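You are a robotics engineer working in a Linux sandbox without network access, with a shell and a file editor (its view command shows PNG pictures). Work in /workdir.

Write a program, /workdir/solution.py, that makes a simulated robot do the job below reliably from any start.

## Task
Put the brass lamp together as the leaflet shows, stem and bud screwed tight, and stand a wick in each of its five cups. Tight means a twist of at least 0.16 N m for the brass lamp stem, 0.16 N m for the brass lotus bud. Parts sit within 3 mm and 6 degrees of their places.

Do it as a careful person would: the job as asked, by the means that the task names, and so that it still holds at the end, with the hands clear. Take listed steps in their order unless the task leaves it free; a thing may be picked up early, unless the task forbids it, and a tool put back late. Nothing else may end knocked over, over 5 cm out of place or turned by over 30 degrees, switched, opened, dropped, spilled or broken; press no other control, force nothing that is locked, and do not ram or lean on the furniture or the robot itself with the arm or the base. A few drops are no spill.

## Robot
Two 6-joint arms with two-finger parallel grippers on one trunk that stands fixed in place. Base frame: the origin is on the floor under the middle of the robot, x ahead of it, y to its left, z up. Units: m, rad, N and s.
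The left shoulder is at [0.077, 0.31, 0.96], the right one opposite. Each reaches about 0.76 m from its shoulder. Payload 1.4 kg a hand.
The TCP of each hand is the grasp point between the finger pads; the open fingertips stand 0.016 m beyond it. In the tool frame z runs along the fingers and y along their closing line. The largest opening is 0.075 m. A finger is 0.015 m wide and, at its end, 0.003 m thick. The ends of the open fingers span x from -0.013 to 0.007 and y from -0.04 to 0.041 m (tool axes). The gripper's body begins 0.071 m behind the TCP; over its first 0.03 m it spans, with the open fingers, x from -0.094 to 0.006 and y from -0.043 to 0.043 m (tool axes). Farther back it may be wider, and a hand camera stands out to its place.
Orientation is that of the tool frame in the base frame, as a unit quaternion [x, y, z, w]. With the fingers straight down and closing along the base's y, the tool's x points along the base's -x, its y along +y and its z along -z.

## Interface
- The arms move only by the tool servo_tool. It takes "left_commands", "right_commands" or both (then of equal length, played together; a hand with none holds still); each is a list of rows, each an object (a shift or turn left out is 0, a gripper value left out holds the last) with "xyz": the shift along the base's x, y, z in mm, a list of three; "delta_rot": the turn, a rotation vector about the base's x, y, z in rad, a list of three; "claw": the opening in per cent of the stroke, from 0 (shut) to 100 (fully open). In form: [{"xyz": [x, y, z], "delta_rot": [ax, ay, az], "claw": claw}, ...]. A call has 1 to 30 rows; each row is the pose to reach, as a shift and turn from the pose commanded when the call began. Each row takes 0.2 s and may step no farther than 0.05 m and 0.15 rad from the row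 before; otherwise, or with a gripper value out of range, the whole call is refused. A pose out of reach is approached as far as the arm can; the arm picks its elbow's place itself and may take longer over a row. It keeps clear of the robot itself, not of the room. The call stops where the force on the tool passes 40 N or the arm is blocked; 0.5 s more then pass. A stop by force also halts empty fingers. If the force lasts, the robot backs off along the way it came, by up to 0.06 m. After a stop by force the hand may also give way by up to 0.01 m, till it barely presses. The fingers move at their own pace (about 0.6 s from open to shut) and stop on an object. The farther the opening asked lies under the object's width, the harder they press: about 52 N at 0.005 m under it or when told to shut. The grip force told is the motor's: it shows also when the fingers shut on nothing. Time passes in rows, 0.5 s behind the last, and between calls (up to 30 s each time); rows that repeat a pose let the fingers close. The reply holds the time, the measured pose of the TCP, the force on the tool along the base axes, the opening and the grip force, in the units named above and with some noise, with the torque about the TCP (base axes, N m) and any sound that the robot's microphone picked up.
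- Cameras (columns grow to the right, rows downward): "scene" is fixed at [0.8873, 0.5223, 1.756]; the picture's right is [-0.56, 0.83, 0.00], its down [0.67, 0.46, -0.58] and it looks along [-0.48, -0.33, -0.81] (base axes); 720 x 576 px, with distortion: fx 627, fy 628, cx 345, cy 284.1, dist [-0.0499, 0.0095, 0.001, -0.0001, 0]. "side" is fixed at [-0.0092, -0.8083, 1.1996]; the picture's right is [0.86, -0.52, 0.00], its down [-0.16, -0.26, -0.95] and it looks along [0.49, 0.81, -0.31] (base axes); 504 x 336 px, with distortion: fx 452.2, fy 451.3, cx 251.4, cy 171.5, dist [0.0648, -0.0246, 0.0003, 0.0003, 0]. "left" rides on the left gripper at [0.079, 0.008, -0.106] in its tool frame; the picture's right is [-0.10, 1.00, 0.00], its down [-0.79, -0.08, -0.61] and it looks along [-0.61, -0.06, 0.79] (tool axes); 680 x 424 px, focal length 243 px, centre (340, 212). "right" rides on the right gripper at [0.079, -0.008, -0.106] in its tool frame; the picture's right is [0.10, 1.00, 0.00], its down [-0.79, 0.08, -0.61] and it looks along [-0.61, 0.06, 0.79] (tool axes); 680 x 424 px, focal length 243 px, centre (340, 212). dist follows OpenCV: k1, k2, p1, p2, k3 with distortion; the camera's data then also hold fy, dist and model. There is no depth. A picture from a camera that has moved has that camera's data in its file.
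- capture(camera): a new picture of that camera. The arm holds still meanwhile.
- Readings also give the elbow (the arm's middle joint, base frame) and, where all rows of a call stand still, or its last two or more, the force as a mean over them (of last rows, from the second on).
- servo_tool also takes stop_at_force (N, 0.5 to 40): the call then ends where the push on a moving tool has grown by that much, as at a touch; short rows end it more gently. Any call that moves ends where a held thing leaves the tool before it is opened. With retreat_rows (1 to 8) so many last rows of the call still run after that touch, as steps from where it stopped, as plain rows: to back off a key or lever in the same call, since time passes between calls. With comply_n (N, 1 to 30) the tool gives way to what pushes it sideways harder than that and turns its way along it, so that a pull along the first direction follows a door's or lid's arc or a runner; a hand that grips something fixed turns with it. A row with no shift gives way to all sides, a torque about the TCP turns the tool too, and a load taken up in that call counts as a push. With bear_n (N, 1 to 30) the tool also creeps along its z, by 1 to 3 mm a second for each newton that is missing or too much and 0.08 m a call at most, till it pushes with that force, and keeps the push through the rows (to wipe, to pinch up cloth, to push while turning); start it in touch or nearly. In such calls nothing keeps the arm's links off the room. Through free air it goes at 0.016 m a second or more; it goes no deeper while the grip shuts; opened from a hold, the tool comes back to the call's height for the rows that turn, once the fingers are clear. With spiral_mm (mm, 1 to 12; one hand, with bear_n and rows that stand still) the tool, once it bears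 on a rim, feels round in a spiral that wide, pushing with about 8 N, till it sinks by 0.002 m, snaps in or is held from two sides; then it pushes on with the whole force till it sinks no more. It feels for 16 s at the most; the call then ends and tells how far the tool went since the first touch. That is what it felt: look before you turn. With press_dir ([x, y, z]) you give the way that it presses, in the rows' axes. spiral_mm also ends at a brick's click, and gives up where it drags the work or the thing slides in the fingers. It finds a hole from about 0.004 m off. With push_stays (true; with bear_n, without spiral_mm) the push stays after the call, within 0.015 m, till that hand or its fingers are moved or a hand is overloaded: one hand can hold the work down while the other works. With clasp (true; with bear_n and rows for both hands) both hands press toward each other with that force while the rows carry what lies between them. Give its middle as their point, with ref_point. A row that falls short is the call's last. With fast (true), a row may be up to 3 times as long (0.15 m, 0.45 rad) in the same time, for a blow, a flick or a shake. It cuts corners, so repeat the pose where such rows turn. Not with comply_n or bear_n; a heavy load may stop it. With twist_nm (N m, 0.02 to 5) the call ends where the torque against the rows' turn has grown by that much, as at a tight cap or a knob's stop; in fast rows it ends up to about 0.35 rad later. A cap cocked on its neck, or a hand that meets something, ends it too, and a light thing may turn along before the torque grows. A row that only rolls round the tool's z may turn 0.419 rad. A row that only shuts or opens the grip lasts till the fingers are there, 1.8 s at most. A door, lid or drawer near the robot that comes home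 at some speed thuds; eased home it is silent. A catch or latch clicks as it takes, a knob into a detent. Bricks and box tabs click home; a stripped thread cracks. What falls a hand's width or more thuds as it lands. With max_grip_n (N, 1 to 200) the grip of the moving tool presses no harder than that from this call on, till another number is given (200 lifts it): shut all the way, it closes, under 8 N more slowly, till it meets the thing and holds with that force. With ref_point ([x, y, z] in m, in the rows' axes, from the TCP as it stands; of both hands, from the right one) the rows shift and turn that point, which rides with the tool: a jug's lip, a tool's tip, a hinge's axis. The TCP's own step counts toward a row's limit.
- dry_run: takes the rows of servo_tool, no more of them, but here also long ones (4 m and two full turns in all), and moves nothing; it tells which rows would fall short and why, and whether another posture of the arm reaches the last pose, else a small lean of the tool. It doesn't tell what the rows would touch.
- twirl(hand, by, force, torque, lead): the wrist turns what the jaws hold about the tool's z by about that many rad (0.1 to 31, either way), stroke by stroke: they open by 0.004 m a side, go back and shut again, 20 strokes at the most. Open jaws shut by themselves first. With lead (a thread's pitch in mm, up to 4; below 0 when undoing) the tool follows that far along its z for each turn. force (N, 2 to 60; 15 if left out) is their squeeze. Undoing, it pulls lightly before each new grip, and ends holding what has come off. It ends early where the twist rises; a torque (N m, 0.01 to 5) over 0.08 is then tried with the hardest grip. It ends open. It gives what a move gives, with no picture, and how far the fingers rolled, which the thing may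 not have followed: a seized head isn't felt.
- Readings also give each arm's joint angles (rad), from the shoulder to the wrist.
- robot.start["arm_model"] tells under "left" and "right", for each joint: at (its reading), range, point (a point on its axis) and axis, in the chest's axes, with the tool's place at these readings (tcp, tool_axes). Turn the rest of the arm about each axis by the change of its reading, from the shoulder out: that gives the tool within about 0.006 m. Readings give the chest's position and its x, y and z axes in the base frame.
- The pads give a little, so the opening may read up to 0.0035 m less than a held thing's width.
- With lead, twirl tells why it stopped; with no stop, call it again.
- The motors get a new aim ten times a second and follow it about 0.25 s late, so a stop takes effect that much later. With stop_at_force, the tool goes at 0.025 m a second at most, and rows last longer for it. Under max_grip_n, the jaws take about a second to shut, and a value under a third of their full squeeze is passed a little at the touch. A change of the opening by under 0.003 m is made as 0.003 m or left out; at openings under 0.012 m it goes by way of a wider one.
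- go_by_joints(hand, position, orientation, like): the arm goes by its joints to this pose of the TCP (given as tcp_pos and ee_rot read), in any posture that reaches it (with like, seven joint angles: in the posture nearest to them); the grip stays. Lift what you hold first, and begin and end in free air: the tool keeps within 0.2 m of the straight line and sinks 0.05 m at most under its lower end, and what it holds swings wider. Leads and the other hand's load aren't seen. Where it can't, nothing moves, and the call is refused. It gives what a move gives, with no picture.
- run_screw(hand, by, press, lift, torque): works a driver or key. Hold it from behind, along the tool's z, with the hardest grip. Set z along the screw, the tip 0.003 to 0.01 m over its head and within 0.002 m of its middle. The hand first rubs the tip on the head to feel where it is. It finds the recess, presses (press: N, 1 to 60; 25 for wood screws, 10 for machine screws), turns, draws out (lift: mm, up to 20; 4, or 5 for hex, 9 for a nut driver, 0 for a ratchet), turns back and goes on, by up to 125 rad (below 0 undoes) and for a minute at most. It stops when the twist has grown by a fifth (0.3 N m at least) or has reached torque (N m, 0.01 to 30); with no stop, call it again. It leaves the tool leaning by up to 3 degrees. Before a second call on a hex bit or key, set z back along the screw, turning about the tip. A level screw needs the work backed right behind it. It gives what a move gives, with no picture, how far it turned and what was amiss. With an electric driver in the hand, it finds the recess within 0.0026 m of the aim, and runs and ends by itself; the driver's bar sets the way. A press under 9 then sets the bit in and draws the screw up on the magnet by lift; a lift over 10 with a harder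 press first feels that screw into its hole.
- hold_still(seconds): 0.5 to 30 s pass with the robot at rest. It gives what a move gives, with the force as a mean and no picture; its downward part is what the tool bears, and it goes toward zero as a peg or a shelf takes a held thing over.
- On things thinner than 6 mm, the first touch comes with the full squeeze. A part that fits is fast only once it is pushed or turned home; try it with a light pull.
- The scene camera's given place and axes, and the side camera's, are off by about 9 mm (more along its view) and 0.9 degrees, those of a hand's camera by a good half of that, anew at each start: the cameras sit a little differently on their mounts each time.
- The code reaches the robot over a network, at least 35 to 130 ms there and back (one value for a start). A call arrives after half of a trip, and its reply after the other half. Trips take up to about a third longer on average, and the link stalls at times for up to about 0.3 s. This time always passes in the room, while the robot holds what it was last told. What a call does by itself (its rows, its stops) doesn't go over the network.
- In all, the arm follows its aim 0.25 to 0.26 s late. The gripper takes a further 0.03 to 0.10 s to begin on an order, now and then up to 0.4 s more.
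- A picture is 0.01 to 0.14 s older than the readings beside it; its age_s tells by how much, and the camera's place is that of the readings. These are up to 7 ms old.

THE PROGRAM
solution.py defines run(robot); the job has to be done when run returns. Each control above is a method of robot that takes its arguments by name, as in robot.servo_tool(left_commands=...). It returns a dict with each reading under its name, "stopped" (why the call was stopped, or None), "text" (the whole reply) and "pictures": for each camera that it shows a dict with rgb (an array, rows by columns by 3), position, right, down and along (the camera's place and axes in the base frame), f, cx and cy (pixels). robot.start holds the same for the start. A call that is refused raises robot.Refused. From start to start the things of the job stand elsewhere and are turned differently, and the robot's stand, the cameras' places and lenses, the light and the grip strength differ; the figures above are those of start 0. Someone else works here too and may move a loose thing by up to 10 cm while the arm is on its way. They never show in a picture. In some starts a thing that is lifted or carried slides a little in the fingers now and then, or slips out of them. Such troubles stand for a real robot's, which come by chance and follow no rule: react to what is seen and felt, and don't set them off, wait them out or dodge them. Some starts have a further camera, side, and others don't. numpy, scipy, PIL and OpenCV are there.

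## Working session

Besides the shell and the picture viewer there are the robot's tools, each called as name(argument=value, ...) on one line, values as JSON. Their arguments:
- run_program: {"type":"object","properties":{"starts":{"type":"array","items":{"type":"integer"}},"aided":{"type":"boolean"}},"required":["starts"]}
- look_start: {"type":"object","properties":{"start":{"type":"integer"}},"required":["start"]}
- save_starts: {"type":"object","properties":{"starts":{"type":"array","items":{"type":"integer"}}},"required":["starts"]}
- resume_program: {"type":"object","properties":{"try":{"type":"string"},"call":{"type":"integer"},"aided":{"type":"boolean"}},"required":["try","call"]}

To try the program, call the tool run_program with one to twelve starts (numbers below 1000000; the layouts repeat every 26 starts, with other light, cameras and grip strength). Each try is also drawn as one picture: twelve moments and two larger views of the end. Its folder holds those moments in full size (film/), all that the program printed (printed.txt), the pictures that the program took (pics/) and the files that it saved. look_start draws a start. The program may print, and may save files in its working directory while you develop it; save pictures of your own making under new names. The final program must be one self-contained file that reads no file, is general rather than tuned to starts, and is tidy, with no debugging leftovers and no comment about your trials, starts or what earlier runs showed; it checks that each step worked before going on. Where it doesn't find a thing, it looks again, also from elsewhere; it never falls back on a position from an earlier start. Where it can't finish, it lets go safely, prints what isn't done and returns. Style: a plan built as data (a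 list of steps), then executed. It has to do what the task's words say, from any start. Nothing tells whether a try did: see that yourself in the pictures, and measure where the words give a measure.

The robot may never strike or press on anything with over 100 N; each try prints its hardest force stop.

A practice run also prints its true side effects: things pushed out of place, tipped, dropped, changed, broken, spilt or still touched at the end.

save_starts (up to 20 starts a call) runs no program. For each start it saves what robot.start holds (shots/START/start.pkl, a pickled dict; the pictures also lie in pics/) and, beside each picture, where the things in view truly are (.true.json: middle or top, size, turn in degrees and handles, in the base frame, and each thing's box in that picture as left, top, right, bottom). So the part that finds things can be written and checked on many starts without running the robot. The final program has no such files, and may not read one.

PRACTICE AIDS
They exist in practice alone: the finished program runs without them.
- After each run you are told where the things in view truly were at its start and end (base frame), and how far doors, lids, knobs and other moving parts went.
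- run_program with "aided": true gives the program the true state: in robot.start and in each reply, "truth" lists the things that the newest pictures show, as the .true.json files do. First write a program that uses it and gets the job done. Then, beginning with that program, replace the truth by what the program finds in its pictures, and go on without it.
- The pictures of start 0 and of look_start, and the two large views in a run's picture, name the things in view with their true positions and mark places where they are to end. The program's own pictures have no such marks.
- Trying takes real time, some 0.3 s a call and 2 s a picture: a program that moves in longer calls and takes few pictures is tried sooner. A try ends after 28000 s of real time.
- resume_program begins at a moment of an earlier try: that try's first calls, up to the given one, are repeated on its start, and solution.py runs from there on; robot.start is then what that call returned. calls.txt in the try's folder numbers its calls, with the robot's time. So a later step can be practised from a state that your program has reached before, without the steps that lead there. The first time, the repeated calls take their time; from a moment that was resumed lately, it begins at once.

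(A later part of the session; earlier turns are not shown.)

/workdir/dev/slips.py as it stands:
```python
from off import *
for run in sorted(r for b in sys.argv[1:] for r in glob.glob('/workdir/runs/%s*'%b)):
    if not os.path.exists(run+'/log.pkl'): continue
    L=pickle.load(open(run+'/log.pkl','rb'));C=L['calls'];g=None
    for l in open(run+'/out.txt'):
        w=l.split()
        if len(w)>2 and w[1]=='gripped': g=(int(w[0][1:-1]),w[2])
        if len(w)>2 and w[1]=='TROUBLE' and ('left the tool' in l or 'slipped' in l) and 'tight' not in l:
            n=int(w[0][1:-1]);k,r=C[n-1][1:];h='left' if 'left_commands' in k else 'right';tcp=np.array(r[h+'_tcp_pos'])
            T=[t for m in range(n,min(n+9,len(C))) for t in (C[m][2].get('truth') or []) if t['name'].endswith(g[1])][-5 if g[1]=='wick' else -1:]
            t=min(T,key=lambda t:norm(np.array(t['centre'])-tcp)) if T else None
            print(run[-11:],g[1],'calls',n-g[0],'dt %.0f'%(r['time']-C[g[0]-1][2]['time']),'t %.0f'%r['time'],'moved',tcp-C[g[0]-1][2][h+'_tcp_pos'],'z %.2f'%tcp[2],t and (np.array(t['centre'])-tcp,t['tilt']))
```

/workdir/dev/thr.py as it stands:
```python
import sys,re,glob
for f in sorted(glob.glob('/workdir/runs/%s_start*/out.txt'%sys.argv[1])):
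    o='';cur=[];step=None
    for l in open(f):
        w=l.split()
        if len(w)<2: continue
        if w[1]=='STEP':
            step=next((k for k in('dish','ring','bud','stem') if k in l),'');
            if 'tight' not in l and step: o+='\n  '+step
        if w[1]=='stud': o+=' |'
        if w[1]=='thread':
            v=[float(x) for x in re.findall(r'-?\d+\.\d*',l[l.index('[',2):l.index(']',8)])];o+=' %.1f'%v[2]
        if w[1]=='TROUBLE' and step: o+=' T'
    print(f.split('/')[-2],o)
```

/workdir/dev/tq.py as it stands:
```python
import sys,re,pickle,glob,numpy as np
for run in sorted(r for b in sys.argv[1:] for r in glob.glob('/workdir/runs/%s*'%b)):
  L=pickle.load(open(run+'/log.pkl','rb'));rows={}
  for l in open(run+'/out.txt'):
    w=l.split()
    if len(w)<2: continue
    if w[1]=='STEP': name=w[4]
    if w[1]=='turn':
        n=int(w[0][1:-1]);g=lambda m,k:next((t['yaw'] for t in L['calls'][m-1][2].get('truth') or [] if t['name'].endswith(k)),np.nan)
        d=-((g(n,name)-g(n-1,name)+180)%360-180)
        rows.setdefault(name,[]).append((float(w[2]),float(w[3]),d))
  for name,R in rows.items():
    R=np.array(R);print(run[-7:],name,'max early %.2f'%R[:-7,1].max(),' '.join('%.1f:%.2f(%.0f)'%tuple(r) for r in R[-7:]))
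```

run_program(starts=[4,54,69,72,62,63,75,57,61,74], aided=true)

```text
start 4: the program ran to its end; ended at 1212 s after 587 calls; force stops 0; side effects: none; picture: runs/026_start4/film.png
truly, at the start (base frame, m): brass lamp foot middle [0.422, 0.216, 0.784], turned 169.0 degrees; brass drip dish middle [0.49, 0.0, 0.771], turned -93.0 degrees; five-cup lamp ring middle [0.444, -0.118, 0.772], turned -93.0 degrees; cotton wick middle [0.309, 0.003, 0.757], turned 85.0 degrees; cotton wick middle [0.433, -0.262, 0.757], turned 177.0 degrees; cotton wick middle [0.399, 0.025, 0.779], turned -59.0 degrees; cotton wick middle [0.34, -0.241, 0.766], turned 40.0 degrees; cotton wick middle [0.34, -0.132, 0.779], turned -79.0 degrees; brass lamp stem middle [0.509, -0.202, 0.827], turned -93.0 degrees; brass lotus bud middle [0.568, -0.18, 0.763], turned 10.0 degrees; sponge middle [0.4, -0.59, 0.766]; lamp parts board middle [0.446, -0.083, 0.762], turned -93.0 degrees
truly, at the end (base frame, m): brass lamp foot middle [0.422, 0.215, 0.784], turned 168.0 degrees; brass drip dish middle [0.422, 0.215, 0.799], turned -77.0 degrees; five-cup lamp ring middle [0.418, 0.212, 0.914], turned -50.0 degrees; cotton wick middle [0.388, 0.187, 0.924], turned -90.0 degrees; cotton wick middle [0.438, 0.172, 0.924], turned 16.0 degrees; cotton wick middle [0.434, 0.259, 0.924], turned 27.0 degrees; cotton wick middle [0.381, 0.24, 0.924], turned 16.0 degrees; cotton wick middle [0.469, 0.217, 0.924], turned -29.0 degrees; brass lamp stem middle [0.422, 0.215, 0.869], turned -80.0 degrees; brass lotus bud middle [0.422, 0.215, 0.948], turned -110.0 degrees; lamp leaflet middle [0.452, 0.557, 0.883], turned -89.0 degrees; sponge middle [0.4, -0.59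, 0.766]
truly, parts that move: rose-frocked doll rider turns from -70 (shut) to 70 (open) degrees: -0 at the start, -0 to -0 on the way, -0 at the end; blue-frocked doll rider turns from -70 (shut) to 70 (open) degrees: -0 at the start, -0 to -0 on the way, -0 at the end; lights switch turns from 0 (shut) to 24 (open) degrees: 24 at the start, 24 to 24 on the way, 24 at the end; carousel switch turns from 0 (shut) to 24 (open) degrees: -0 at the start, -0 to -0 on the way, -0 at the end; speed dial turns from 0 (shut) to 120 (open) degrees: 60 at the start, 60 to 60 on the way, 60 at the end; umbrella switch turns from 0 (shut) to 24 (open) degrees: -0 at the start, -0 to -0 on the way, -0 at the end; swing switch turns from 0 (shut) to 24 (open) degrees: -0 at the start, -0 to -0 on the way, -0 at the end; canopy tassel turns from -60 (shut) to 60 (open) degrees: 0 at the start, 0 to 0 on the way, 0 at the end

start 54: the program ran to its end; ended at 1155 s after 593 calls; force stops 0; side effects: none; picture: runs/026_start54/film.png
truly, at the start (base frame, m): brass lamp foot middle [0.429, 0.253, 0.784], turned -159.0 degrees; brass drip dish middle [0.474, 0.059, 0.771], turned 9.0 degrees; five-cup lamp ring middle [0.406, -0.08, 0.772], turned -90.0 degrees; cotton wick middle [0.335, 0.121, 0.766], turned -48.0 degrees; cotton wick middle [0.438, -0.161, 0.779], turned -15.0 degrees; cotton wick middle [0.376, 0.066, 0.779], turned 57.0 degrees; cotton wick middle [0.383, -0.227, 0.756], turned 156.0 degrees; cotton wick middle [0.35, -0.209, 0.766], turned -38.0 degrees; brass lamp stem middle [0.475, -0.16, 0.827], turned -90.0 degrees; brass lotus bud middle [0.542, -0.12, 0.769], turned -10.0 degrees; sponge middle [0.35, -0.54, 0.766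]; lamp parts board middle [0.405, -0.045, 0.762], turned -90.0 degrees; yellow sari doll middle [0.642, 0.101, 0.841], turned 90.0 degrees; speed dial middle [0.625, -0.493, 0.813], turned to 60.0 degrees (shut 0.0, open 120.0); lights switch middle [0.625, -0.426, 0.802], turned to 24.0 degrees (shut 0.0, open 24.0); carousel switch middle [0.624, -0.379, 0.802], turned to -0.0 degrees (shut 0.0, open 24.0)
truly, at the end (base frame, m): brass lamp foot middle [0.428, 0.253, 0.784], turned -159.0 degrees; brass drip dish middle [0.427, 0.253, 0.799], turned 34.0 degrees; five-cup lamp ring middle [0.424, 0.251, 0.914], turned -57.0 degrees; cotton wick middle [0.445, 0.296, 0.924], turned 94.0 degrees; cotton wick middle [0.388, 0.229, 0.924], turned 9.0 degrees; cotton wick middle [0.392, 0.283, 0.924], turned 106.0 degrees; cotton wick middle [0.44, 0.208, 0.924], turned 18.0 degrees; cotton wick middle [0.473, 0.251, 0.924], turned 48.0 degrees; brass lamp stem middle [0.428, 0.253, 0.869], turned -66.0 degrees; brass lotus bud middle [0.428, 0.253, 0.948], turned -47.0 degrees; lamp leaflet middle [0.408, 0.583, 0.883], turned -88.0 degrees; sponge middle [0.35, -0.54, 0.766]
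truly, parts that move: speed dial turns from 0 (shut) to 120 (open) degrees: 60 at the start, 60 to 60 on the way, 60 at the end; lights switch turns from 0 (shut) to 24 (open) degrees: 24 at the start, 24 to 24 on the way, 24 at the end; carousel switch turns from 0 (shut) to 24 (open) degrees: -0 at the start, -0 to -0 on the way, -0 at the end; umbrella switch turns from 0 (shut) to 24 (open) degrees: -0 at the start, -0 to -0 on the way, -0 at the end; blue-frocked doll rider turns from -70 (shut) to 70 (open) degrees: -0 at the start, -0 to -0 on the way, -0 at the end; rose-frocked doll rider turns from -70 (shut) to 70 (open) degrees: -0 at the start, -0 to -0 on the way, -0 at the end; swing switch turns from 0 (shut) to 24 (open) degrees: -0 at the start, -0 to -0 on the way, -0 at the end; canopy tassel turns from -60 (shut) to 60 (open) degrees: 0 at the start, 0 to 0 on the way, 0 at the end
stand the stem on the foot: the arm was stopped: stopped in row 5 (left hand): the held thing left the tool; the commanded pose is now the measured one

start 69: the program ran to its end; ended at 1267 s after 663 calls; force stops 0; side effects: none; picture: runs/026_start69/film.png
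truly, at the start (base frame, m): brass lamp foot middle [0.518, 0.326, 0.784], turned 170.0 degrees; brass drip dish middle [0.472, 0.105, 0.771], turned 175.0 degrees; five-cup lamp ring middle [0.451, -0.042, 0.772], turned -94.0 degrees; cotton wick middle [0.392, -0.189, 0.756], turned 21.0 degrees; cotton wick middle [0.312, -0.119, 0.756], turned -97.0 degrees; cotton wick middle [0.475, -0.133, 0.779], turned 35.0 degrees; cotton wick middle [0.583, -0.108, 0.763], turned -101.0 degrees; cotton wick middle [0.373, -0.027, 0.779], turned 133.0 degrees; brass lamp stem middle [0.515, -0.126, 0.827], turned -94.0 degrees; brass lotus bud middle [0.408, 0.165, 0.763], turned 62.0 degrees; lamp parts board middle [0.453, -0.007, 0.762], turned -94.0 degrees; yellow sari doll middle [0.692, 0.151, 0.841], turned 90.0 degrees; small potted plant middle [0.673, -0.064, 0.825], turned -90.0 degrees; swing switch middle [0.674, -0.235, 0.802], turned to -0.0 degrees (shut 0.0, open 24.0); sponge middle [0.4, -0.49, 0.766]; umbrella switch middle [0.674, -0.282, 0.802], turned to -0.0 degrees (shut 0.0, open 24.0)
truly, at the end (base frame, m): brass lamp foot middle [0.516, 0.327, 0.784], turned 163.0 degrees; brass drip dish middle [0.516, 0.328, 0.799], turned -166.0 degrees; five-cup lamp ring middle [0.511, 0.326, 0.914], turned -67.0 degrees; cotton wick middle [0.539, 0.366, 0.924], turned 61.0 degrees; cotton wick middle [0.519, 0.282, 0.924], turned 179.0 degrees; cotton wick middle [0.473, 0.309, 0.924], turned 88.0 degrees; cotton wick middle [0.485, 0.363, 0.924], turned -44.0 degrees; cotton wick middle [0.56, 0.317, 0.924], turned -179.0 degrees; brass lamp stem middle [0.516, 0.327, 0.869], turned -87.0 degrees; brass lotus bud middle [0.516, 0.327, 0.948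], turned 144.0 degrees; lamp leaflet middle [0.452, 0.654, 0.883], turned -94.0 degrees; sponge middle [0.4, -0.49, 0.766]
truly, parts that move: swing switch turns from 0 (shut) to 24 (open) degrees: -0 at the start, -0 to -0 on the way, -0 at the end; umbrella switch turns from 0 (shut) to 24 (open) degrees: -0 at the start, -0 to -0 on the way, -0 at the end; rose-frocked doll rider turns from -70 (shut) to 70 (open) degrees: -0 at the start, -0 to -0 on the way, -0 at the end; speed dial turns from 0 (shut) to 120 (open) degrees: 60 at the start, 60 to 60 on the way, 60 at the end; lights switch turns from 0 (shut) to 24 (open) degrees: 24 at the start, 24 to 24 on the way, 24 at the end; carousel switch turns from 0 (shut) to 24 (open) degrees: -0 at the start, -0 to -0 on the way, -0 at the end; blue-frocked doll rider turns from -70 (shut) to 70 (open) degrees: -0 at the start, -0 to -0 on the way, -0 at the end; canopy tassel turns from -60 (shut) to 60 (open) degrees: 0 at the start, 0 to 0 on the way, 0 at the end
stand wick 1 in a cup: a pose is out of reach

start 72: the program ran to its end; ended at 1404 s after 829 calls; force stops 0; side effects: none; picture: runs/026_start72/film.png
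truly, at the start (base frame, m): brass lamp foot middle [0.522, 0.095, 0.784], turned -61.0 degrees; brass drip dish middle [0.491, -0.093, 0.771], turned -85.0 degrees; five-cup lamp ring middle [0.461, -0.215, 0.772], turned -85.0 degrees; cotton wick middle [0.594, -0.189, 0.763], turned -97.0 degrees; cotton wick middle [0.378, -0.066, 0.779], turned 136.0 degrees; cotton wick middle [0.531, -0.339, 0.766], turned -142.0 degrees; cotton wick middle [0.346, -0.206, 0.779], turned -55.0 degrees; cotton wick middle [0.392, -0.322, 0.779], turned 43.0 degrees; brass lamp stem middle [0.537, -0.29, 0.827], turned -85.0 degrees; brass lotus bud middle [0.55, -0.235, 0.777], turned 77.0 degrees; lamp parts board middle [0.458, -0.181, 0.762], turned -85.0 degrees; small potted plant middle [0.673, -0.264, 0.825], turned -90.0 degrees; yellow sari doll middle [0.692, -0.049, 0.841], turned 90.0 degrees; swing switch middle [0.674, -0.435, 0.802], turned to -0.0 degrees (shut 0.0, open 24.0)
truly, at the end (base frame, m): brass lamp foot middle [0.522, 0.095, 0.784], turned -61.0 degrees; brass drip dish middle [0.522, 0.094, 0.799], turned -58.0 degrees; five-cup lamp ring middle [0.517, 0.094, 0.914], turned -67.0 degrees; cotton wick middle [0.491, 0.131, 0.924], turned -37.0 degrees; cotton wick middle [0.544, 0.135, 0.924], turned -173.0 degrees; cotton wick middle [0.526, 0.051, 0.924], turned -18.0 degrees; cotton wick middle [0.564, 0.084, 0.924], turned -5.0 degrees; cotton wick middle [0.479, 0.078, 0.924], turned 106.0 degrees; brass lamp stem middle [0.522, 0.095, 0.869], turned -78.0 degrees; brass lotus bud middle [0.522, 0.095, 0.948], turned -156.0 degrees; lamp leaflet middle [0.464, 0.436, 0.883], turned -92.0 degrees; sponge middle [0.4, -0.69, 0.766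]
truly, parts that move: swing switch turns from 0 (shut) to 24 (open) degrees: -0 at the start, -0 to -0 on the way, -0 at the end; blue-frocked doll rider turns from -70 (shut) to 70 (open) degrees: -0 at the start, -0 to -0 on the way, -0 at the end; rose-frocked doll rider turns from -70 (shut) to 70 (open) degrees: -0 at the start, -0 to -0 on the way, -0 at the end; umbrella switch turns from 0 (shut) to 24 (open) degrees: -0 at the start, -0 to -0 on the way, -0 at the end; carousel switch turns from 0 (shut) to 24 (open) degrees: -0 at the start, -0 to -0 on the way, -0 at the end; black-hatted doll rider turns from -70 (shut) to 70 (open) degrees: 0 at the start, 0 to 0 on the way, 0 at the end; canopy tassel turns from -60 (shut) to 60 (open) degrees: 0 at the start, 0 to 0 on the way, 0 at the end; lights switch turns from 0 (shut) to 24 (open) degrees: 24 at the start, 24 to 24 on the way, 24 at the end

start 62: the program ran to its end; ended at 1269 s after 616 calls; force stops 0; side effects: none; picture: runs/026_start62/film.png
truly, at the start (base frame, m): brass lamp foot middle [0.421, 0.141, 0.784], turned 105.0 degrees; brass drip dish middle [0.444, -0.058, 0.771], turned -91.0 degrees; five-cup lamp ring middle [0.403, -0.177, 0.772], turned -91.0 degrees; cotton wick middle [0.506, -0.152, 0.779], turned -165.0 degrees; cotton wick middle [0.296, -0.232, 0.779], turned 84.0 degrees; cotton wick middle [0.262, 0.011, 0.756], turned -75.0 degrees; cotton wick middle [0.525, -0.016, 0.769], turned -90.0 degrees; cotton wick middle [0.352, -0.079, 0.779], turned -151.0 degrees; brass lamp stem middle [0.471, -0.258, 0.827], turned -91.0 degrees; brass lotus bud middle [0.316, -0.281, 0.777], turned -160.0 degrees; sponge middle [0.35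, -0.64, 0.766]; lamp parts board middle [0.403, -0.142, 0.762], turned -91.0 degrees; yellow sari doll middle [0.642, 0.001, 0.841], turned 90.0 degrees; carousel switch middle [0.624, -0.479, 0.802], turned to -0.0 degrees (shut 0.0, open 24.0); lights switch middle [0.625, -0.526, 0.802], turned to 24.0 degrees (shut 0.0, open 24.0); umbrella switch middle [0.624, -0.432, 0.802], turned to -0.0 degrees (shut 0.0, open 24.0)
truly, at the end (base frame, m): brass lamp foot middle [0.421, 0.14, 0.784], turned 104.0 degrees; brass drip dish middle [0.422, 0.14, 0.799], turned -72.0 degrees; five-cup lamp ring middle [0.417, 0.137, 0.914], turned -57.0 degrees; cotton wick middle [0.433, 0.095, 0.924], turned -130.0 degrees; cotton wick middle [0.384, 0.115, 0.924], turned 127.0 degrees; cotton wick middle [0.436, 0.184, 0.924], turned 32.0 degrees; cotton wick middle [0.467, 0.138, 0.924], turned -94.0 degrees; cotton wick middle [0.384, 0.169, 0.924], turned -111.0 degrees; brass lamp stem middle [0.421, 0.14, 0.869], turned -74.0 degrees; brass lotus bud middle [0.421, 0.14, 0.948], turned -162.0 degrees; lamp leaflet middle [0.416, 0.521, 0.883], turned -91.0 degrees; sponge middle [0.35, -0.64, 0.766]
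truly, parts that move: carousel switch turns from 0 (shut) to 24 (open) degrees: -0 at the start, -0 to -0 on the way, -0 at the end; lights switch turns from 0 (shut) to 24 (open) degrees: 24 at the start, 24 to 24 on the way, 24 at the end; umbrella switch turns from 0 (shut) to 24 (open) degrees: -0 at the start, -0 to -0 on the way, -0 at the end; blue-frocked doll rider turns from -70 (shut) to 70 (open) degrees: -0 at the start, -0 to -0 on the way, -0 at the end; rose-frocked doll rider turns from -70 (shut) to 70 (open) degrees: -0 at the start, -0 to -0 on the way, -0 at the end; swing switch turns from 0 (shut) to 24 (open) degrees: -0 at the start, -0 to -0 on the way, -0 at the end; canopy tassel turns from -60 (shut) to 60 (open) degrees: 0 at the start, 0 to 0 on the way, 0 at the end; speed dial turns from 0 (shut) to 120 (open) degrees: 60 at the start, 60 to 60 on the way, 60 at the end
stand wick 1 in a cup: the arm was stopped: row 2 (row 2: the arm would meet the robot's body; short by 0.007 m and 0.07 rad)
stand wick 5 in a cup: the hand is blocked

start 63: the program ran to its end; ended at 1375 s after 805 calls; force stops 0; side effects: none; picture: runs/026_start63/film.png
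truly, at the start (base frame, m): brass lamp foot middle [0.472, 0.157, 0.784], turned -148.0 degrees; brass drip dish middle [0.504, -0.066, 0.771], turned -90.0 degrees; five-cup lamp ring middle [0.465, -0.186, 0.772], turned -90.0 degrees; cotton wick middle [0.492, -0.29, 0.779], turned 146.0 degrees; cotton wick middle [0.408, -0.095, 0.779], turned 114.0 degrees; cotton wick middle [0.321, -0.167, 0.757], turned 91.0 degrees; cotton wick middle [0.352, -0.303, 0.779], turned 13.0 degrees; cotton wick middle [0.577, -0.204, 0.779], turned 162.0 degrees; brass lamp stem middle [0.535, -0.266, 0.827], turned -90.0 degrees; brass lotus bud middle [0.417, -0.273, 0.777], turned 98.0 degrees; lamp parts board middle [0.465, -0.151, 0.762], turned -90.0 degrees; small potted plant middle [0.673, -0.214, 0.825], turned -90.0 degrees; swing switch middle [0.674, -0.385, 0.802], turned to -0.0 degrees (shut 0.0, open 24.0); yellow sari doll middle [0.692, 0.001, 0.841], turned 90.0 degrees; umbrella switch middle [0.674, -0.432, 0.802], turned to -0.0 degrees (shut 0.0, open 24.0)
truly, at the end (base frame, m): brass lamp foot middle [0.471, 0.157, 0.784], turned -153.0 degrees; brass drip dish middle [0.471, 0.157, 0.799], turned -65.0 degrees; five-cup lamp ring middle [0.467, 0.156, 0.914], turned -56.0 degrees; cotton wick middle [0.436, 0.188, 0.924], turned -162.0 degrees; cotton wick middle [0.487, 0.201, 0.924], turned -157.0 degrees; cotton wick middle [0.482, 0.115, 0.924], turned -38.0 degrees; cotton wick middle [0.433, 0.134, 0.924], turned 97.0 degrees; cotton wick middle [0.515, 0.157, 0.924], turned -149.0 degrees; brass lamp stem middle [0.471, 0.157, 0.869], turned -83.0 degrees; brass lotus bud middle [0.471, 0.157, 0.948], turned -158.0 degrees; lamp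 leaflet middle [0.462, 0.484, 0.883], turned -92.0 degrees; sponge middle [0.4, -0.64, 0.766]
truly, parts that move: swing switch turns from 0 (shut) to 24 (open) degrees: -0 at the start, -0 to -0 on the way, -0 at the end; umbrella switch turns from 0 (shut) to 24 (open) degrees: -0 at the start, -0 to -0 on the way, -0 at the end; blue-frocked doll rider turns from -70 (shut) to 70 (open) degrees: -0 at the start, -0 to -0 on the way, -0 at the end; carousel switch turns from 0 (shut) to 24 (open) degrees: -0 at the start, -0 to -0 on the way, -0 at the end; lights switch turns from 0 (shut) to 24 (open) degrees: 24 at the start, 24 to 24 on the way, 24 at the end; rose-frocked doll rider turns from -70 (shut) to 70 (open) degrees: -0 at the start, -0 to -0 on the way, -0 at the end; canopy tassel turns from -60 (shut) to 60 (open) degrees: 0 at the start, 0 to 0 on the way, 0 at the end; speed dial turns from 0 (shut) to 120 (open) degrees: 60 at the start, 60 to 60 on the way, 60 at the end
stand wick 1 in a cup: the wick can't be put down in this grip
stand wick 1 in a cup: the wick can't be put down in this grip

start 75: the program ran to its end; ended at 1181 s after 594 calls; force stops 0; side effects: none; picture: runs/026_start75/film.png
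truly, at the start (base frame, m): brass lamp foot middle [0.389, 0.142, 0.784], turned 95.0 degrees; brass drip dish middle [0.433, -0.023, 0.771], turned 6.0 degrees; five-cup lamp ring middle [0.411, -0.183, 0.772], turned -87.0 degrees; cotton wick middle [0.295, 0.009, 0.766], turned 73.0 degrees; cotton wick middle [0.345, -0.106, 0.779], turned 8.0 degrees; cotton wick middle [0.328, -0.305, 0.779], turned -113.0 degrees; cotton wick middle [0.311, -0.16, 0.779], turned -49.0 degrees; cotton wick middle [0.279, -0.219, 0.757], turned 87.0 degrees; brass lamp stem middle [0.485, -0.259, 0.827], turned -87.0 degrees; brass lotus bud middle [0.505, -0.131, 0.777], turned 94.0 degrees; lamp parts board middle [0.409, -0.148, 0.762], turned -87.0 degrees; small potted plant middle [0.623, -0.214, 0.825], turned -90.0 degrees; lamp leaflet middle [0.384, 0.438, 0.883], turned -94.0 degrees; yellow sari doll middle [0.642, 0.001, 0.841], turned 90.0 degrees; swing switch middle [0.624, -0.385, 0.802], turned to -0.0 degrees (shut 0.0, open 24.0); clay dancer figurine middle [0.591, 0.337, 0.823], turned 2.0 degrees
truly, at the end (base frame, m): brass lamp foot middle [0.389, 0.143, 0.784], turned 93.0 degrees; brass drip dish middle [0.39, 0.142, 0.799], turned 23.0 degrees; five-cup lamp ring middle [0.385, 0.141, 0.914], turned -67.0 degrees; cotton wick middle [0.412, 0.184, 0.924], turned 32.0 degrees; cotton wick middle [0.357, 0.178, 0.924], turned 58.0 degrees; cotton wick middle [0.348, 0.126, 0.924], turned -103.0 degrees; cotton wick middle [0.391, 0.097, 0.924], turned -17.0 degrees; cotton wick middle [0.434, 0.132, 0.924], turned -14.0 degrees; brass lamp stem middle [0.389, 0.143, 0.869], turned -62.0 degrees; brass lotus bud middle [0.389, 0.143, 0.948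], turned 152.0 degrees; lamp leaflet middle [0.384, 0.438, 0.883], turned -94.0 degrees; sponge middle [0.35, -0.64, 0.766]
truly, parts that move: swing switch turns from 0 (shut) to 24 (open) degrees: -0 at the start, -0 to -0 on the way, -0 at the end; blue-frocked doll rider turns from -70 (shut) to 70 (open) degrees: -0 at the start, -0 to -0 on the way, -0 at the end; rose-frocked doll rider turns from -70 (shut) to 70 (open) degrees: -0 at the start, -0 to -0 on the way, -0 at the end; carousel switch turns from 0 (shut) to 24 (open) degrees: -0 at the start, -0 to -0 on the way, -0 at the end; umbrella switch turns from 0 (shut) to 24 (open) degrees: -0 at the start, -0 to -0 on the way, -0 at the end; lights switch turns from 0 (shut) to 24 (open) degrees: 24 at the start, 24 to 24 on the way, 24 at the end; canopy tassel turns from -60 (shut) to 60 (open) degrees: 0 at the start, 0 to 0 on the way, 0 at the end; speed dial turns from 0 (shut) to 120 (open) degrees: 60 at the start, 60 to 60 on the way, 60 at the end

start 57: the program ran to its end; ended at 1194 s after 613 calls; force stops 0; side effects: none; picture: runs/026_start57/film.png
truly, at the start (base frame, m): brass lamp foot middle [0.385, 0.302, 0.784], turned -128.0 degrees; brass drip dish middle [0.462, 0.134, 0.771], turned 102.0 degrees; five-cup lamp ring middle [0.409, -0.014, 0.772], turned -93.0 degrees; cotton wick middle [0.304, 0.139, 0.779], turned -101.0 degrees; cotton wick middle [0.31, 0.004, 0.779], turned -156.0 degrees; cotton wick middle [0.314, 0.078, 0.779], turned -150.0 degrees; cotton wick middle [0.502, -0.137, 0.779], turned -8.0 degrees; cotton wick middle [0.497, 0.009, 0.779], turned 44.0 degrees; brass lamp stem middle [0.474, -0.097, 0.827], turned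 -93.0 degrees; brass lotus bud middle [0.38, -0.118, 0.777], turned -7.0 degrees; lamp parts board middle [0.411, 0.021, 0.762], turned -93.0 degrees; small potted plant middle [0.623, -0.064, 0.825], turned -90.0 degrees; yellow sari doll middle [0.642, 0.151, 0.841], turned 90.0 degrees; swing switch middle [0.624, -0.235, 0.802], turned to -0.0 degrees (shut 0.0, open 24.0); umbrella switch middle [0.624, -0.282, 0.802], turned to -0.0 degrees (shut 0.0, open 24.0); carousel switch middle [0.624, -0.329, 0.802], turned to -0.0 degrees (shut 0.0, open 24.0)
truly, at the end (base frame, m): brass lamp foot middle [0.383, 0.303, 0.784], turned -132.0 degrees; brass drip dish middle [0.383, 0.304, 0.799], turned 107.0 degrees; five-cup lamp ring middle [0.38, 0.3, 0.914], turned -63.0 degrees; cotton wick middle [0.405, 0.343, 0.924], turned -144.0 degrees; cotton wick middle [0.352, 0.335, 0.924], turned -103.0 degrees; cotton wick middle [0.428, 0.296, 0.924], turned -109.0 degrees; cotton wick middle [0.344, 0.282, 0.924], turned 37.0 degrees; cotton wick middle [0.39, 0.258, 0.924], turned 103.0 degrees; brass lamp stem middle [0.383, 0.303, 0.869], turned -82.0 degrees; brass lotus bud middle [0.383, 0.303, 0.948], turned -133.0 degrees; lamp leaflet middle [0.397, 0.632, 0.883], turned -90.0 degrees; sponge middle [0.35, -0.49, 0.766]
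truly, parts that move: swing switch turns from 0 (shut) to 24 (open) degrees: -0 at the start, -0 to -0 on the way, -0 at the end; umbrella switch turns from 0 (shut) to 24 (open) degrees: -0 at the start, -0 to -0 on the way, -0 at the end; carousel switch turns from 0 (shut) to 24 (open) degrees: -0 at the start, -0 to -0 on the way, -0 at the end; blue-frocked doll rider turns from -70 (shut) to 70 (open) degrees: -0 at the start, -0 to -0 on the way, -0 at the end; rose-frocked doll rider turns from -70 (shut) to 70 (open) degrees: -0 at the start, -0 to -0 on the way, -0 at the end; speed dial turns from 0 (shut) to 120 (open) degrees: 60 at the start, 60 to 60 on the way, 60 at the end; lights switch turns from 0 (shut) to 24 (open) degrees: 24 at the start, 24 to 24 on the way, 24 at the end; canopy tassel turns from -60 (shut) to 60 (open) degrees: 0 at the start, 0 to 0 on the way, 0 at the end
screw the stem tight: there is no free path
screw the stem tight: there is no free path
stand the bud on the stem: the bud has been moved

start 61: the program ran to its end; ended at 1395 s after 730 calls; force stops 0; side effects: none; picture: runs/026_start61/film.png
truly, at the start (base frame, m): brass lamp foot middle [0.5, 0.096, 0.784], turned 41.0 degrees; brass drip dish middle [0.604, -0.075, 0.771], turned 176.0 degrees; five-cup lamp ring middle [0.505, -0.23, 0.772], turned -90.0 degrees; cotton wick middle [0.361, -0.21, 0.756], turned 76.0 degrees; cotton wick middle [0.379, -0.342, 0.766], turned 88.0 degrees; cotton wick middle [0.625, -0.336, 0.768], turned 74.0 degrees; cotton wick middle [0.507, -0.141, 0.779], turned 110.0 degrees; cotton wick middle [0.461, -0.107, 0.779], turned -143.0 degrees; brass lamp stem middle [0.575, -0.31, 0.827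], turned -90.0 degrees; brass lotus bud middle [0.479, -0.027, 0.763], turned 102.0 degrees; lamp parts board middle [0.505, -0.195, 0.762], turned -90.0 degrees
truly, at the end (base frame, m): brass lamp foot middle [0.499, 0.096, 0.784], turned 41.0 degrees; brass drip dish middle [0.497, 0.095, 0.799], turned -163.0 degrees; five-cup lamp ring middle [0.5, 0.092, 0.914], turned 20.0 degrees; cotton wick middle [0.461, 0.069, 0.924], turned -52.0 degrees; cotton wick middle [0.515, 0.053, 0.924], turned 105.0 degrees; cotton wick middle [0.46, 0.122, 0.924], turned 140.0 degrees; cotton wick middle [0.543, 0.097, 0.924], turned 154.0 degrees; cotton wick middle [0.512, 0.139, 0.924], turned -60.0 degrees; brass lamp stem middle [0.499, 0.096, 0.869], turned -66.0 degrees; brass lotus bud middle [0.499, 0.096, 0.948], turned -67.0 degrees; lamp leaflet middle [0.479, 0.429, 0.883], turned -90.0 degrees; sponge middle [0.45, -0.69, 0.766]
truly, parts that move: umbrella switch turns from 0 (shut) to 24 (open) degrees: -0 at the start, -0 to -0 on the way, -0 at the end; swing switch turns from 0 (shut) to 24 (open) degrees: -0 at the start, -0 to -0 on the way, -0 at the end; carousel switch turns from 0 (shut) to 24 (open) degrees: -0 at the start, -0 to -0 on the way, -0 at the end; rose-frocked doll rider turns from -70 (shut) to 70 (open) degrees: -0 at the start, -0 to -0 on the way, -0 at the end; blue-frocked doll rider turns from -70 (shut) to 70 (open) degrees: -0 at the start, -0 to -0 on the way, -0 at the end; canopy tassel turns from -60 (shut) to 60 (open) degrees: 0 at the start, 0 to 0 on the way, 0 at the end; lights switch turns from 0 (shut) to 24 (open) degrees: 24 at the start, 24 to 24 on the way, 24 at the end; canopy tassel turns from -60 (shut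) to 60 (open) degrees: 0 at the start, 0 to 0 on the way, 0 at the end
put the dish on the foot: the arm was stopped: stopped in row 9 (right hand): the held thing left the tool; the commanded pose is now the measured one
put the dish on the foot: the dish is no longer there
screw the bud tight: a pose is out of reach

start 74: the program ran to its end; ended at 1296 s after 813 calls; force stops 0; side effects: none; picture: runs/026_start74/film.png
truly, at the start (base frame, m): brass lamp foot middle [0.543, 0.135, 0.784], turned 132.0 degrees; brass drip dish middle [0.595, -0.06, 0.771], turned -90.0 degrees; five-cup lamp ring middle [0.555, -0.18, 0.772], turned -90.0 degrees; cotton wick middle [0.446, -0.003, 0.779], turned 157.0 degrees; cotton wick middle [0.501, -0.324, 0.757], turned 179.0 degrees; cotton wick middle [0.575, 0.023, 0.766], turned -92.0 degrees; cotton wick middle [0.534, -0.262, 0.779], turned 134.0 degrees; cotton wick middle [0.446, -0.238, 0.779], turned 129.0 degrees; brass lamp stem middle [0.625, -0.26, 0.827], turned -90.0 degrees; brass lotus bud middle [0.597, -0.327, 0.763], turned 157.0 degrees; lamp leaflet middle [0.528, 0.483, 0.883], turned -90.0 degrees; sponge middle [0.5, -0.64, 0.766]
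truly, at the end (base frame, m): brass lamp foot middle [0.542, 0.135, 0.784], turned 130.0 degrees; brass drip dish middle [0.542, 0.135, 0.799], turned -74.0 degrees; five-cup lamp ring middle [0.539, 0.133, 0.914], turned -60.0 degrees; cotton wick middle [0.59, 0.13, 0.924], turned -167.0 degrees; cotton wick middle [0.509, 0.165, 0.924], turned -28.0 degrees; cotton wick middle [0.563, 0.177, 0.924], turned -94.0 degrees; cotton wick middle [0.553, 0.089, 0.924], turned -170.0 degrees; cotton wick middle [0.504, 0.113, 0.924], turned 168.0 degrees; brass lamp stem middle [0.542, 0.135, 0.869], turned -77.0 degrees; brass lotus bud middle [0.542, 0.135, 0.948], turned 30.0 degrees; lamp leaflet middle [0.528, 0.483, 0.883], turned -90.0 degrees
truly, parts that move: umbrella switch turns from 0 (shut) to 24 (open) degrees: -0 at the start, -0 to -0 on the way, -0 at the end; carousel switch turns from 0 (shut) to 24 (open) degrees: -0 at the start, -0 to -0 on the way, -0 at the end; swing switch turns from 0 (shut) to 24 (open) degrees: -0 at the start, -0 to -0 on the way, -0 at the end; rose-frocked doll rider turns from -70 (shut) to 70 (open) degrees: -0 at the start, -0 to -0 on the way, -0 at the end; blue-frocked doll rider turns from -70 (shut) to 70 (open) degrees: -0 at the start, -0 to -0 on the way, -0 at the end; lights switch turns from 0 (shut) to 24 (open) degrees: 24 at the start, 24 to 24 on the way, 24 at the end; canopy tassel turns from -60 (shut) to 60 (open) degrees: 0 at the start, 0 to 0 on the way, 0 at the end; canopy tassel turns from -60 (shut) to 60 (open) degrees: 0 at the start, 0 to 0 on the way, 0 at the end
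stand wick 2 in a cup: the wick can't be put down in this grip
stand wick 2 in a cup: the wick can't be put down in this grip
```

```bash
cd /workdir/dev; python tq.py 026; python wk.py 026 | tail -8; python thr.py 026 | tr '\n' ' ' | sed 's/026_/\n/g'; echo; python slips.py 026 | tail; grep TROUBLE ../runs/026*/out.txt | cut -c9-200
```

```text
_start4 stem max early 0.09 15.4:0.06(110) 17.3:0.01(110) 17.8:-0.02(27) 18.2:-0.02(27) 18.7:0.00(28) 19.2:0.15(27) 19.7:0.54(18)
_start4 bud max early 0.08 34.0:0.12(13) 36.3:0.05(13) 36.8:-0.02(26) 37.2:0.05(26) 37.7:0.00(26) 38.1:0.12(25) 38.6:0.51(14)
start54 stem max early 0.03 15.4:-0.02(110) 17.3:0.03(109) 17.8:0.01(27) 18.2:0.00(28) 18.7:0.03(27) 19.2:0.27(25) 19.7:0.37(8)
start54 bud max early 0.10 34.0:0.07(14) 36.3:0.06(13) 36.8:0.04(26) 37.2:0.00(26) 37.7:0.01(26) 38.1:0.29(21) 38.6:0.49(10)
start57 stem max early 0.10 16.8:0.04(25) 17.2:-0.03(27) 17.7:0.04(26) 18.2:0.04(26) 18.6:0.12(26) 19.1:0.27(24) 19.5:0.41(11)
start57 bud max early 0.06 31.8:0.02(21) 34.2:0.04(21) 36.7:0.03(21) 37.1:0.06(28) 37.6:-0.03(28) 38.1:0.27(24) 38.6:0.51(15)
start61 stem max early 0.07 17.5:-0.01(99) 17.9:-0.02(24) 18.3:0.06(25) 18.8:0.06(25) 19.2:0.18(24) 19.6:0.32(11) 20.1:0.26(2)
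start61 bud max early 0.10 36.3:0.04(79) 36.8:0.03(26) 37.2:0.04(27) 37.7:0.06(26) 38.2:0.03(25) 38.6:0.35(25) 39.1:0.29(3)
start62 stem max early 0.00 15.7:-0.01(101) 17.5:-0.05(100) 17.9:0.03(25) 18.3:-0.01(26) 18.8:-0.02(25) 19.2:0.24(18) 19.6:0.31(4)
start62 bud max early 0.04 34.6:0.00(110) 36.5:-0.01(109) 37.0:0.04(28) 37.4:0.04(27) 37.9:0.01(27) 38.4:0.20(27) 38.9:0.46(10)
start63 stem max early 0.06 16.8:0.02(60) 17.8:0.05(60) 18.3:-0.01(29) 18.8:0.04(30) 19.4:0.21(28) 19.9:0.30(16) 20.4:0.44(2)
start63 bud max early 0.11 34.6:0.09(59) 35.6:0.07(60) 36.7:0.10(60) 37.2:-0.07(30) 37.7:0.02(29) 38.2:0.03(29) 38.7:0.48(23)
start69 stem max early 0.06 14.1:0.03(89) 15.7:0.05(90) 17.3:0.02(90) 17.8:0.01(30) 18.3:0.06(29) 18.8:0.05(30) 19.4:0.46(26)
start69 bud max early 0.09 34.9:0.05(80) 36.3:0.09(80) 36.8:-0.02(27) 37.2:0.02(26) 37.7:0.04(27) 38.2:0.22(25) 38.6:0.60(23)
start72 stem max early 0.07 16.8:0.04(60) 17.8:0.01(60) 18.3:-0.04(30) 18.8:0.04(29) 19.4:0.08(29) 19.9:0.31(12) 20.4:0.33(3)
start72 bud max early 0.09 35.8:-0.02(50) 36.7:0.01(50) 37.1:0.02(24) 37.5:-0.01(25) 38.0:0.07(24) 38.4:0.34(23) 38.8:0.42(4)
start74 stem max early 0.03 15.7:0.01(60) 16.8:-0.01(61) 17.8:0.01(59) 18.3:0.00(30) 18.8:0.05(31) 19.4:0.39(16) 19.9:0.47(6)
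start74 bud max early 0.10 35.8:0.04(50) 36.7:0.02(50) 37.1:-0.03(25) 37.5:0.02(25) 38.0:0.18(24) 38.4:0.43(10) 38.8:0.52(7)
start75 stem max early 0.06 15.7:0.10(100) 17.5:0.04(100) 17.9:-0.06(24) 18.3:0.03(25) 18.8:0.06(25) 19.2:0.39(23) 19.6:0.56(10)
start75 bud max early 0.02 34.0:-0.05(12) 36.3:0.01(14) 36.8:0.04(25) 37.2:0.03(26) 37.7:-0.02(26) 38.1:0.18(25) 38.6:0.47(13)

 [0.239 0.073 1.54  1.34  0.043 0.021 0.5   0.   ] [1.147 0.934 1.038 1.124 1.098 0.847 0.    0.   ] [0.1 0.2 0.4 0.4 0.4 0.4 0.4 0.4 0.6 0.6 0.6 0.6 0.6 0.7 0.7 0.7 0.8 0.8 0.9 0.9 1.  1.2 1.3 1.3 1.4 1.4 1.4 1.5 1.5 1.5 1.5 1.6 1.6 1.6 1.6 1.6 1.6 1.7 1.8 1.8 1.8 1.9 2.  2.  2.  2.  2.1 2.1 2.3
 2.6]

start4    dish | -1.8 -7.1 -27.5 |   stem | -2.6 -8.0 |   ring | -0.7 -6.6 -26.8 |   bud | -2.5 -3.9 | 
start54    dish | -1.9 -6.9 -27.6 |   stem T | -1.2 -7.8 |   ring | -0.8 -6.0 -27.5 |   bud | -1.1 -0.4 | -1.6 -3.4 | 
start57    dish | -1.6 -1.2 | -1.4 -0.8 | -0.7 -5.1 -25.8 |   stem | -1.3 -1.9 | -0.4 -6.6 | T T   ring | -1.4 -7.5 -27.9 |   bud T | -1.5 -0.3 | -2.2 -0.5 | -1.7 -3.2 | 
start61    dish T T | -1.4 -5.5 -26.6 |   stem | -1.2 -6.6 |   ring | -1.4 -4.5 -27.6 |   bud | -0.4 -2.4 | T 
start62    dish | -2.9 -7.6 -28.5 |   stem | 2.3 -0.9 |   ring | -2.3 -7.6 -28.9 |   bud | -2.3 -4.3 | 
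start63    dish | -1.4 -6.1 -26.7 |   stem | -1.4 -7.1 |   ring | -2.2 -8.1 -28.2 |   bud | -0.8 -3.1 | 
start69    dish | -2.8 -7.6 -28.2 |   stem | -0.7 -6.7 |   ring | -1.4 -4.3 -27.6 |   bud | -0.5 -3.1 | 
start72    dish | -0.9 -5.7 -26.3 |   stem | -1.4 -7.5 |   ring | -1.3 -5.6 -28.9 |   bud | -1.7 -3.5 | 
start74    dish | -1.9 -4.6 -26.9 |   stem | -2.1 -6.7 |   ring | -1.5 -6.0 -28.2 |   bud | -1.5 -2.9 | 
start75    dish | -2.9 -7.5 -28.7 |   stem | -0.7 -4.9 |   ring | -2.0 -7.4 -25.9 |   bud | -0.9 -2.2 | 
026_start54 stem calls 2 dt 3 t 168 moved [ 0.009 -0.007  0.061] z 0.93 (array([-0.006,  0.011, -0.101]), 0)
026_start61 dish calls 3 dt 6 t 114 moved [-0.07   0.108  0.096] z 0.90 (array([ 0.027, -0.024, -0.134]), 8)
026_start54/out.txt:[77] TROUBLE stand the stem on the foot the arm was stopped: stopped in row 5 (left hand): the held thing left the tool; the commanded pose is now the measured one
026_start57/out.txt:[110] TROUBLE screw the stem tight there is no free path
026_start57/out.txt:[122] TROUBLE screw the stem tight there is no free path
026_start57/out.txt:[265] TROUBLE stand the bud on the stem the bud has been moved
026_start61/out.txt:[50] TROUBLE put the dish on the foot the arm was stopped: stopped in row 9 (right hand): the held thing left the tool; the commanded pose is now the measured one
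026_start61/out.txt:[69] TROUBLE put the dish on the foot the dish is no longer there
026_start61/out.txt:[333] TROUBLE screw the bud tight a pose is out of reach
026_start62/out.txt:[431] TROUBLE stand wick 1 in a cup the arm was stopped: row 2 (row 2: the arm would meet the robot's body; short by 0.007 m and 0.07 rad)
026_start62/out.txt:[555] TROUBLE stand wick 5 in a cup the hand is blocked
026_start63/out.txt:[624] TROUBLE stand wick 1 in a cup the wick can't be put down in this grip
026_start63/out.txt:[626] TROUBLE stand wick 1 in a cup the wick can't be put down in this grip
026_start69/out.txt:[476] TROUBLE stand wick 1 in a cup a pose is out of reach
026_start74/out.txt:[685] TROUBLE stand wick 2 in a cup the wick can't be put down in this grip
026_start74/out.txt:[687] TROUBLE stand wick 2 in a cup the wick can't be put down in this grip
```

```bash
cd /workdir/dev; s(){ echo "== $1"; awk -F'[][]' -v a=$2 -v b=$3 '$2>=a && $2<=b' ../runs/026_start$1/out.txt | grep -v "spot\|adjust" | cut -c1-150; }; s 57 96 135; s 57 255 268;  s 61 44 80; s 61 322 342
```

```text
== 57
[96] lamp [-2.2 -0.5 -0.2 -2.7  8.9  1.5] match 0.91 [31, 32, 35]
[96] held stem [-0.5  0.2 -0.9  3.3  6.6  0. ] match 0.92 w 23.1 [35]
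[96] stud [-0.1 -0.1  0.4  2.5 -0.6  1.3] 0.93 [-0.3  0.1 -7.4]
[100] move left [0.3821 0.2404 0.9124] 3
[102] lamp [ 0.9  0.4  0.3  1.8  7.7 -0.9] match 0.94 [36, 37]
[102] seat stem [-0.3 -0.6  0.5] tilt 0.2 match 0.93 [36, 37]
[102] checkpoint s4
[102] STEP screw the stem tight t=None
[102] move left [0.4093 0.2413 0.8586] 2
[104] move left [0.3747 0.2485 0.8675] 2
[106] lamp [-0.4  1.7  0.6  4.3  2.5 -0.4] match 0.87 [38, 39]
[106] seat stem [-0.5 -0.7 -0.1] tilt 0.2 match 0.86 [38, 39]
[106] strokes left 130 [[-0.2549 -0.0449 -0.9659]
[106] move left [0.3553 0.2603 0.9128] 2
[108] move left [0.369  0.2217 0.9169] 2
[110] lamp [0.5 0.5 0.1 1.6 7.7 1.2] match 0.88 [40, 41]
[110] TROUBLE screw the stem tight there is no free path
[114] move left [0.3683 0.2396 0.8683] 2
[116] move left [0.4155 0.2376 0.8736] 2
[118] lamp [-0.6 -0.7 -0.5 -0.9  8.8  0.5] match 0.86 [42, 43]
[118] seat stem [ 1.2 -0.9  0.6] tilt 0.4 match 0.85 [42, 43]
[118] strokes left 130 [[-0.2549 -0.0449 -0.9659]
[118] move left [0.443  0.276  0.8751] 2
[120] move left [0.4171 0.2409 0.888 ] 2
[122] lamp [ 0.3  0.5  0.8  5.4  9.3 -4.6] match 0.86 [44, 45]
[122] TROUBLE screw the stem tight there is no free path
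[126] move left [0.3957 0.2276 0.8504] 2
[128] move left [0.3508 0.2524 0.8667] 2
[130] lamp [ 0.7 -1.6  0.2  2.6  5.8  0.9] match 0.90 [46, 47]
[130] seat stem [ 1.  -1.5  0.4] tilt 0.2 match 0.89 [46, 47]
[130] strokes left 130 [[-0.0449  0.2549 -0.9659]
[130] move left [0.3204 0.3122 0.9156] 3
[133] move left [0.3283 0.2697 0.8902] 2
[135] lamp [ 1.5 -0.8 -1.3  0.7  4.5  1.7] match 0.94 [48, 49]
[135] move left [0.3933 0.2931 0.9554] 2
== 57
[256] lamp [ 1.6  0.  -1.5  3.8  1.8  0.7] match 0.89 [76, 77]
[256] ring [-0.  -1.   2.2  3.6  0.3  0.3] match 0.91
[256] seat ring [ 0. -0. -0.] tilt 0.2 match 0.91 [76, 77]
[256] checkpoint s6
[256] STEP stand the bud on the stem t=None
[256] move left [0.15 0.56 1.07] 3
[257] move right [ 0.4049 -0.1138  0.8262] 2
[259] move right [ 0.4215 -0.0709  0.8182] 2
[261] refind bud [  -1.3    1.2   -1.9   50.8   -3.  -113.3] tilt 86 match 0.09 colour 0.00 [78, 79]
[261] move right [ 0.4102 -0.1093  0.8212] 2
[263] move right [ 0.371  -0.0732  0.826 ] 2
[265] refind bud [  0.4   1.3  -1.8 151.5 -15.6 -41.3] tilt 80 match 0.10 colour 0.03 [78, 79, 80, 81]
[265] TROUBLE stand the bud on the stem the bud has been moved
== 61
[44] approach [-1.8 -0.5 -0.6 -2.4  5.5  5.1]
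[45] approach [ 1.   0.3 -0.2  0.7  0.4 -2.7]
[46] approach [-0.4  0.4 -0.3 -1.6  1.7 -0.8]
[47] gripped dish 23.4 [ 1.1  0.   0.5  2.5 -2.6  0. ]
[49] move right [0.5257 0.0197 0.8619] 2
[50] TROUBLE put the dish on the foot the arm was stopped: stopped in row 9 (right hand): the held thing left the tool; the commanded pose is now the 
[54] move right [ 0.5524 -0.0357  0.9335] 2
[56] move right [0.4555 0.0486 0.9426] 2
[58] seek dish [0.5416 0.0284 0.7655] [(array([0.5435, 0.0007, 0.7715]), np.float64(0.58))]
[58] move right [ 0.15 -0.56  1.07] 2
[60] move left [ 0.528  -0.0004  0.8316] 3
[63] move left [0.5428 0.0062 0.8213] 2
[65] refind dish [ 0.3 -0.2 -0.8 -5.  -8.8 -7.4] tilt 0 match 0.27 colour 0.71 [22, 23]
[65] move left [0.5324 0.0307 0.8387] 2
[67] move left [ 0.531  -0.0203  0.8482] 2
[69] refind dish [-0.3  5.1 -5.4 -7.9  2.5  2.7] tilt 1 match 0.34 colour 0.72 [22, 23, 24, 25]
[69] TROUBLE put the dish on the foot the dish is no longer there
[73] move left [0.5004 0.0039 0.9332] 2
[75] move left [0.5464 0.0203 0.9447] 2
[77] seek dish [0.5435 0.0007 0.7655] []
[77] move left [0.5033 0.0499 0.9435] 2
[79] move left [0.5577 0.0107 0.9309] 2
== 61
[323] lamp [ 0.7 -1.2 -0.8 -0.3 -4.5  1.9] match 0.88 [101, 102]
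[323] ring [ 0.9 -0.7  0.1 -2.8  1.2  5.2] match 0.79
[323] seat bud [0.3 0.6 0.4] tilt 1.2 match 0.91 [101, 102]
[323] checkpoint s7
[323] STEP screw the bud tight t=None
[323] move right [0.4935 0.1039 1.0071] 2
[325] move right [0.5522 0.0766 0.983 ] 3
[327] lamp [-1.2 -0.7 -0.2 -2.2  0.9  0.7] match 0.90 [103, 104]
[327] ring [ 0.5  1.   0.1 -1.3  0.3 -3.4] match 0.79
[327] seat bud [-0.3  1.   0. ] tilt 0.7 match 0.91 [103, 104]
[327] strokes right 90 [[ 0.      0.7071 -0.7071]
[327] move right [0.4732 0.0014 0.8986] 3
[329] move right [ 0.4093 -0.0013  0.9317] 2
[331] lamp [ 0.8  3.5  1.   0.8  1.2 -0.2] match 0.93 [105, 106]
[331] ring [-0.1  0.1  1.1 10.3 -5.1  2.5] match 0.86
[331] move right [0.4967 0.0523 0.992 ] 2
[333] lamp [ 3.7  0.1  2.9 -1.7  3.3  1.3] match 0.62 [105, 106, 107]
[333] ring [ 1.2  0.8  0.3  2.2 -0.3  1.9] match 0.71
[333] TROUBLE screw the bud tight a pose is out of reach
[337] move right [0.4969 0.0506 0.9828] 2
[339] move right [0.4441 0.0961 0.9953] 3
[341] lamp [-4.8 -2.8 -2.3 -2.5  0.2  0.8] match 0.88 [108, 109]
[341] ring [ 0.7  0.1  0.4  0.4  0.2 -6.4] match 0.79
[341] seat bud [-0.2 -0.3  0.2] tilt 0.1 match 0.92 [108, 109]
[341] strokes right 80 [[ 0.1228  0.6964 -0.7071]
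[341] move right [0.4059 0.0443 0.9254] 3
```

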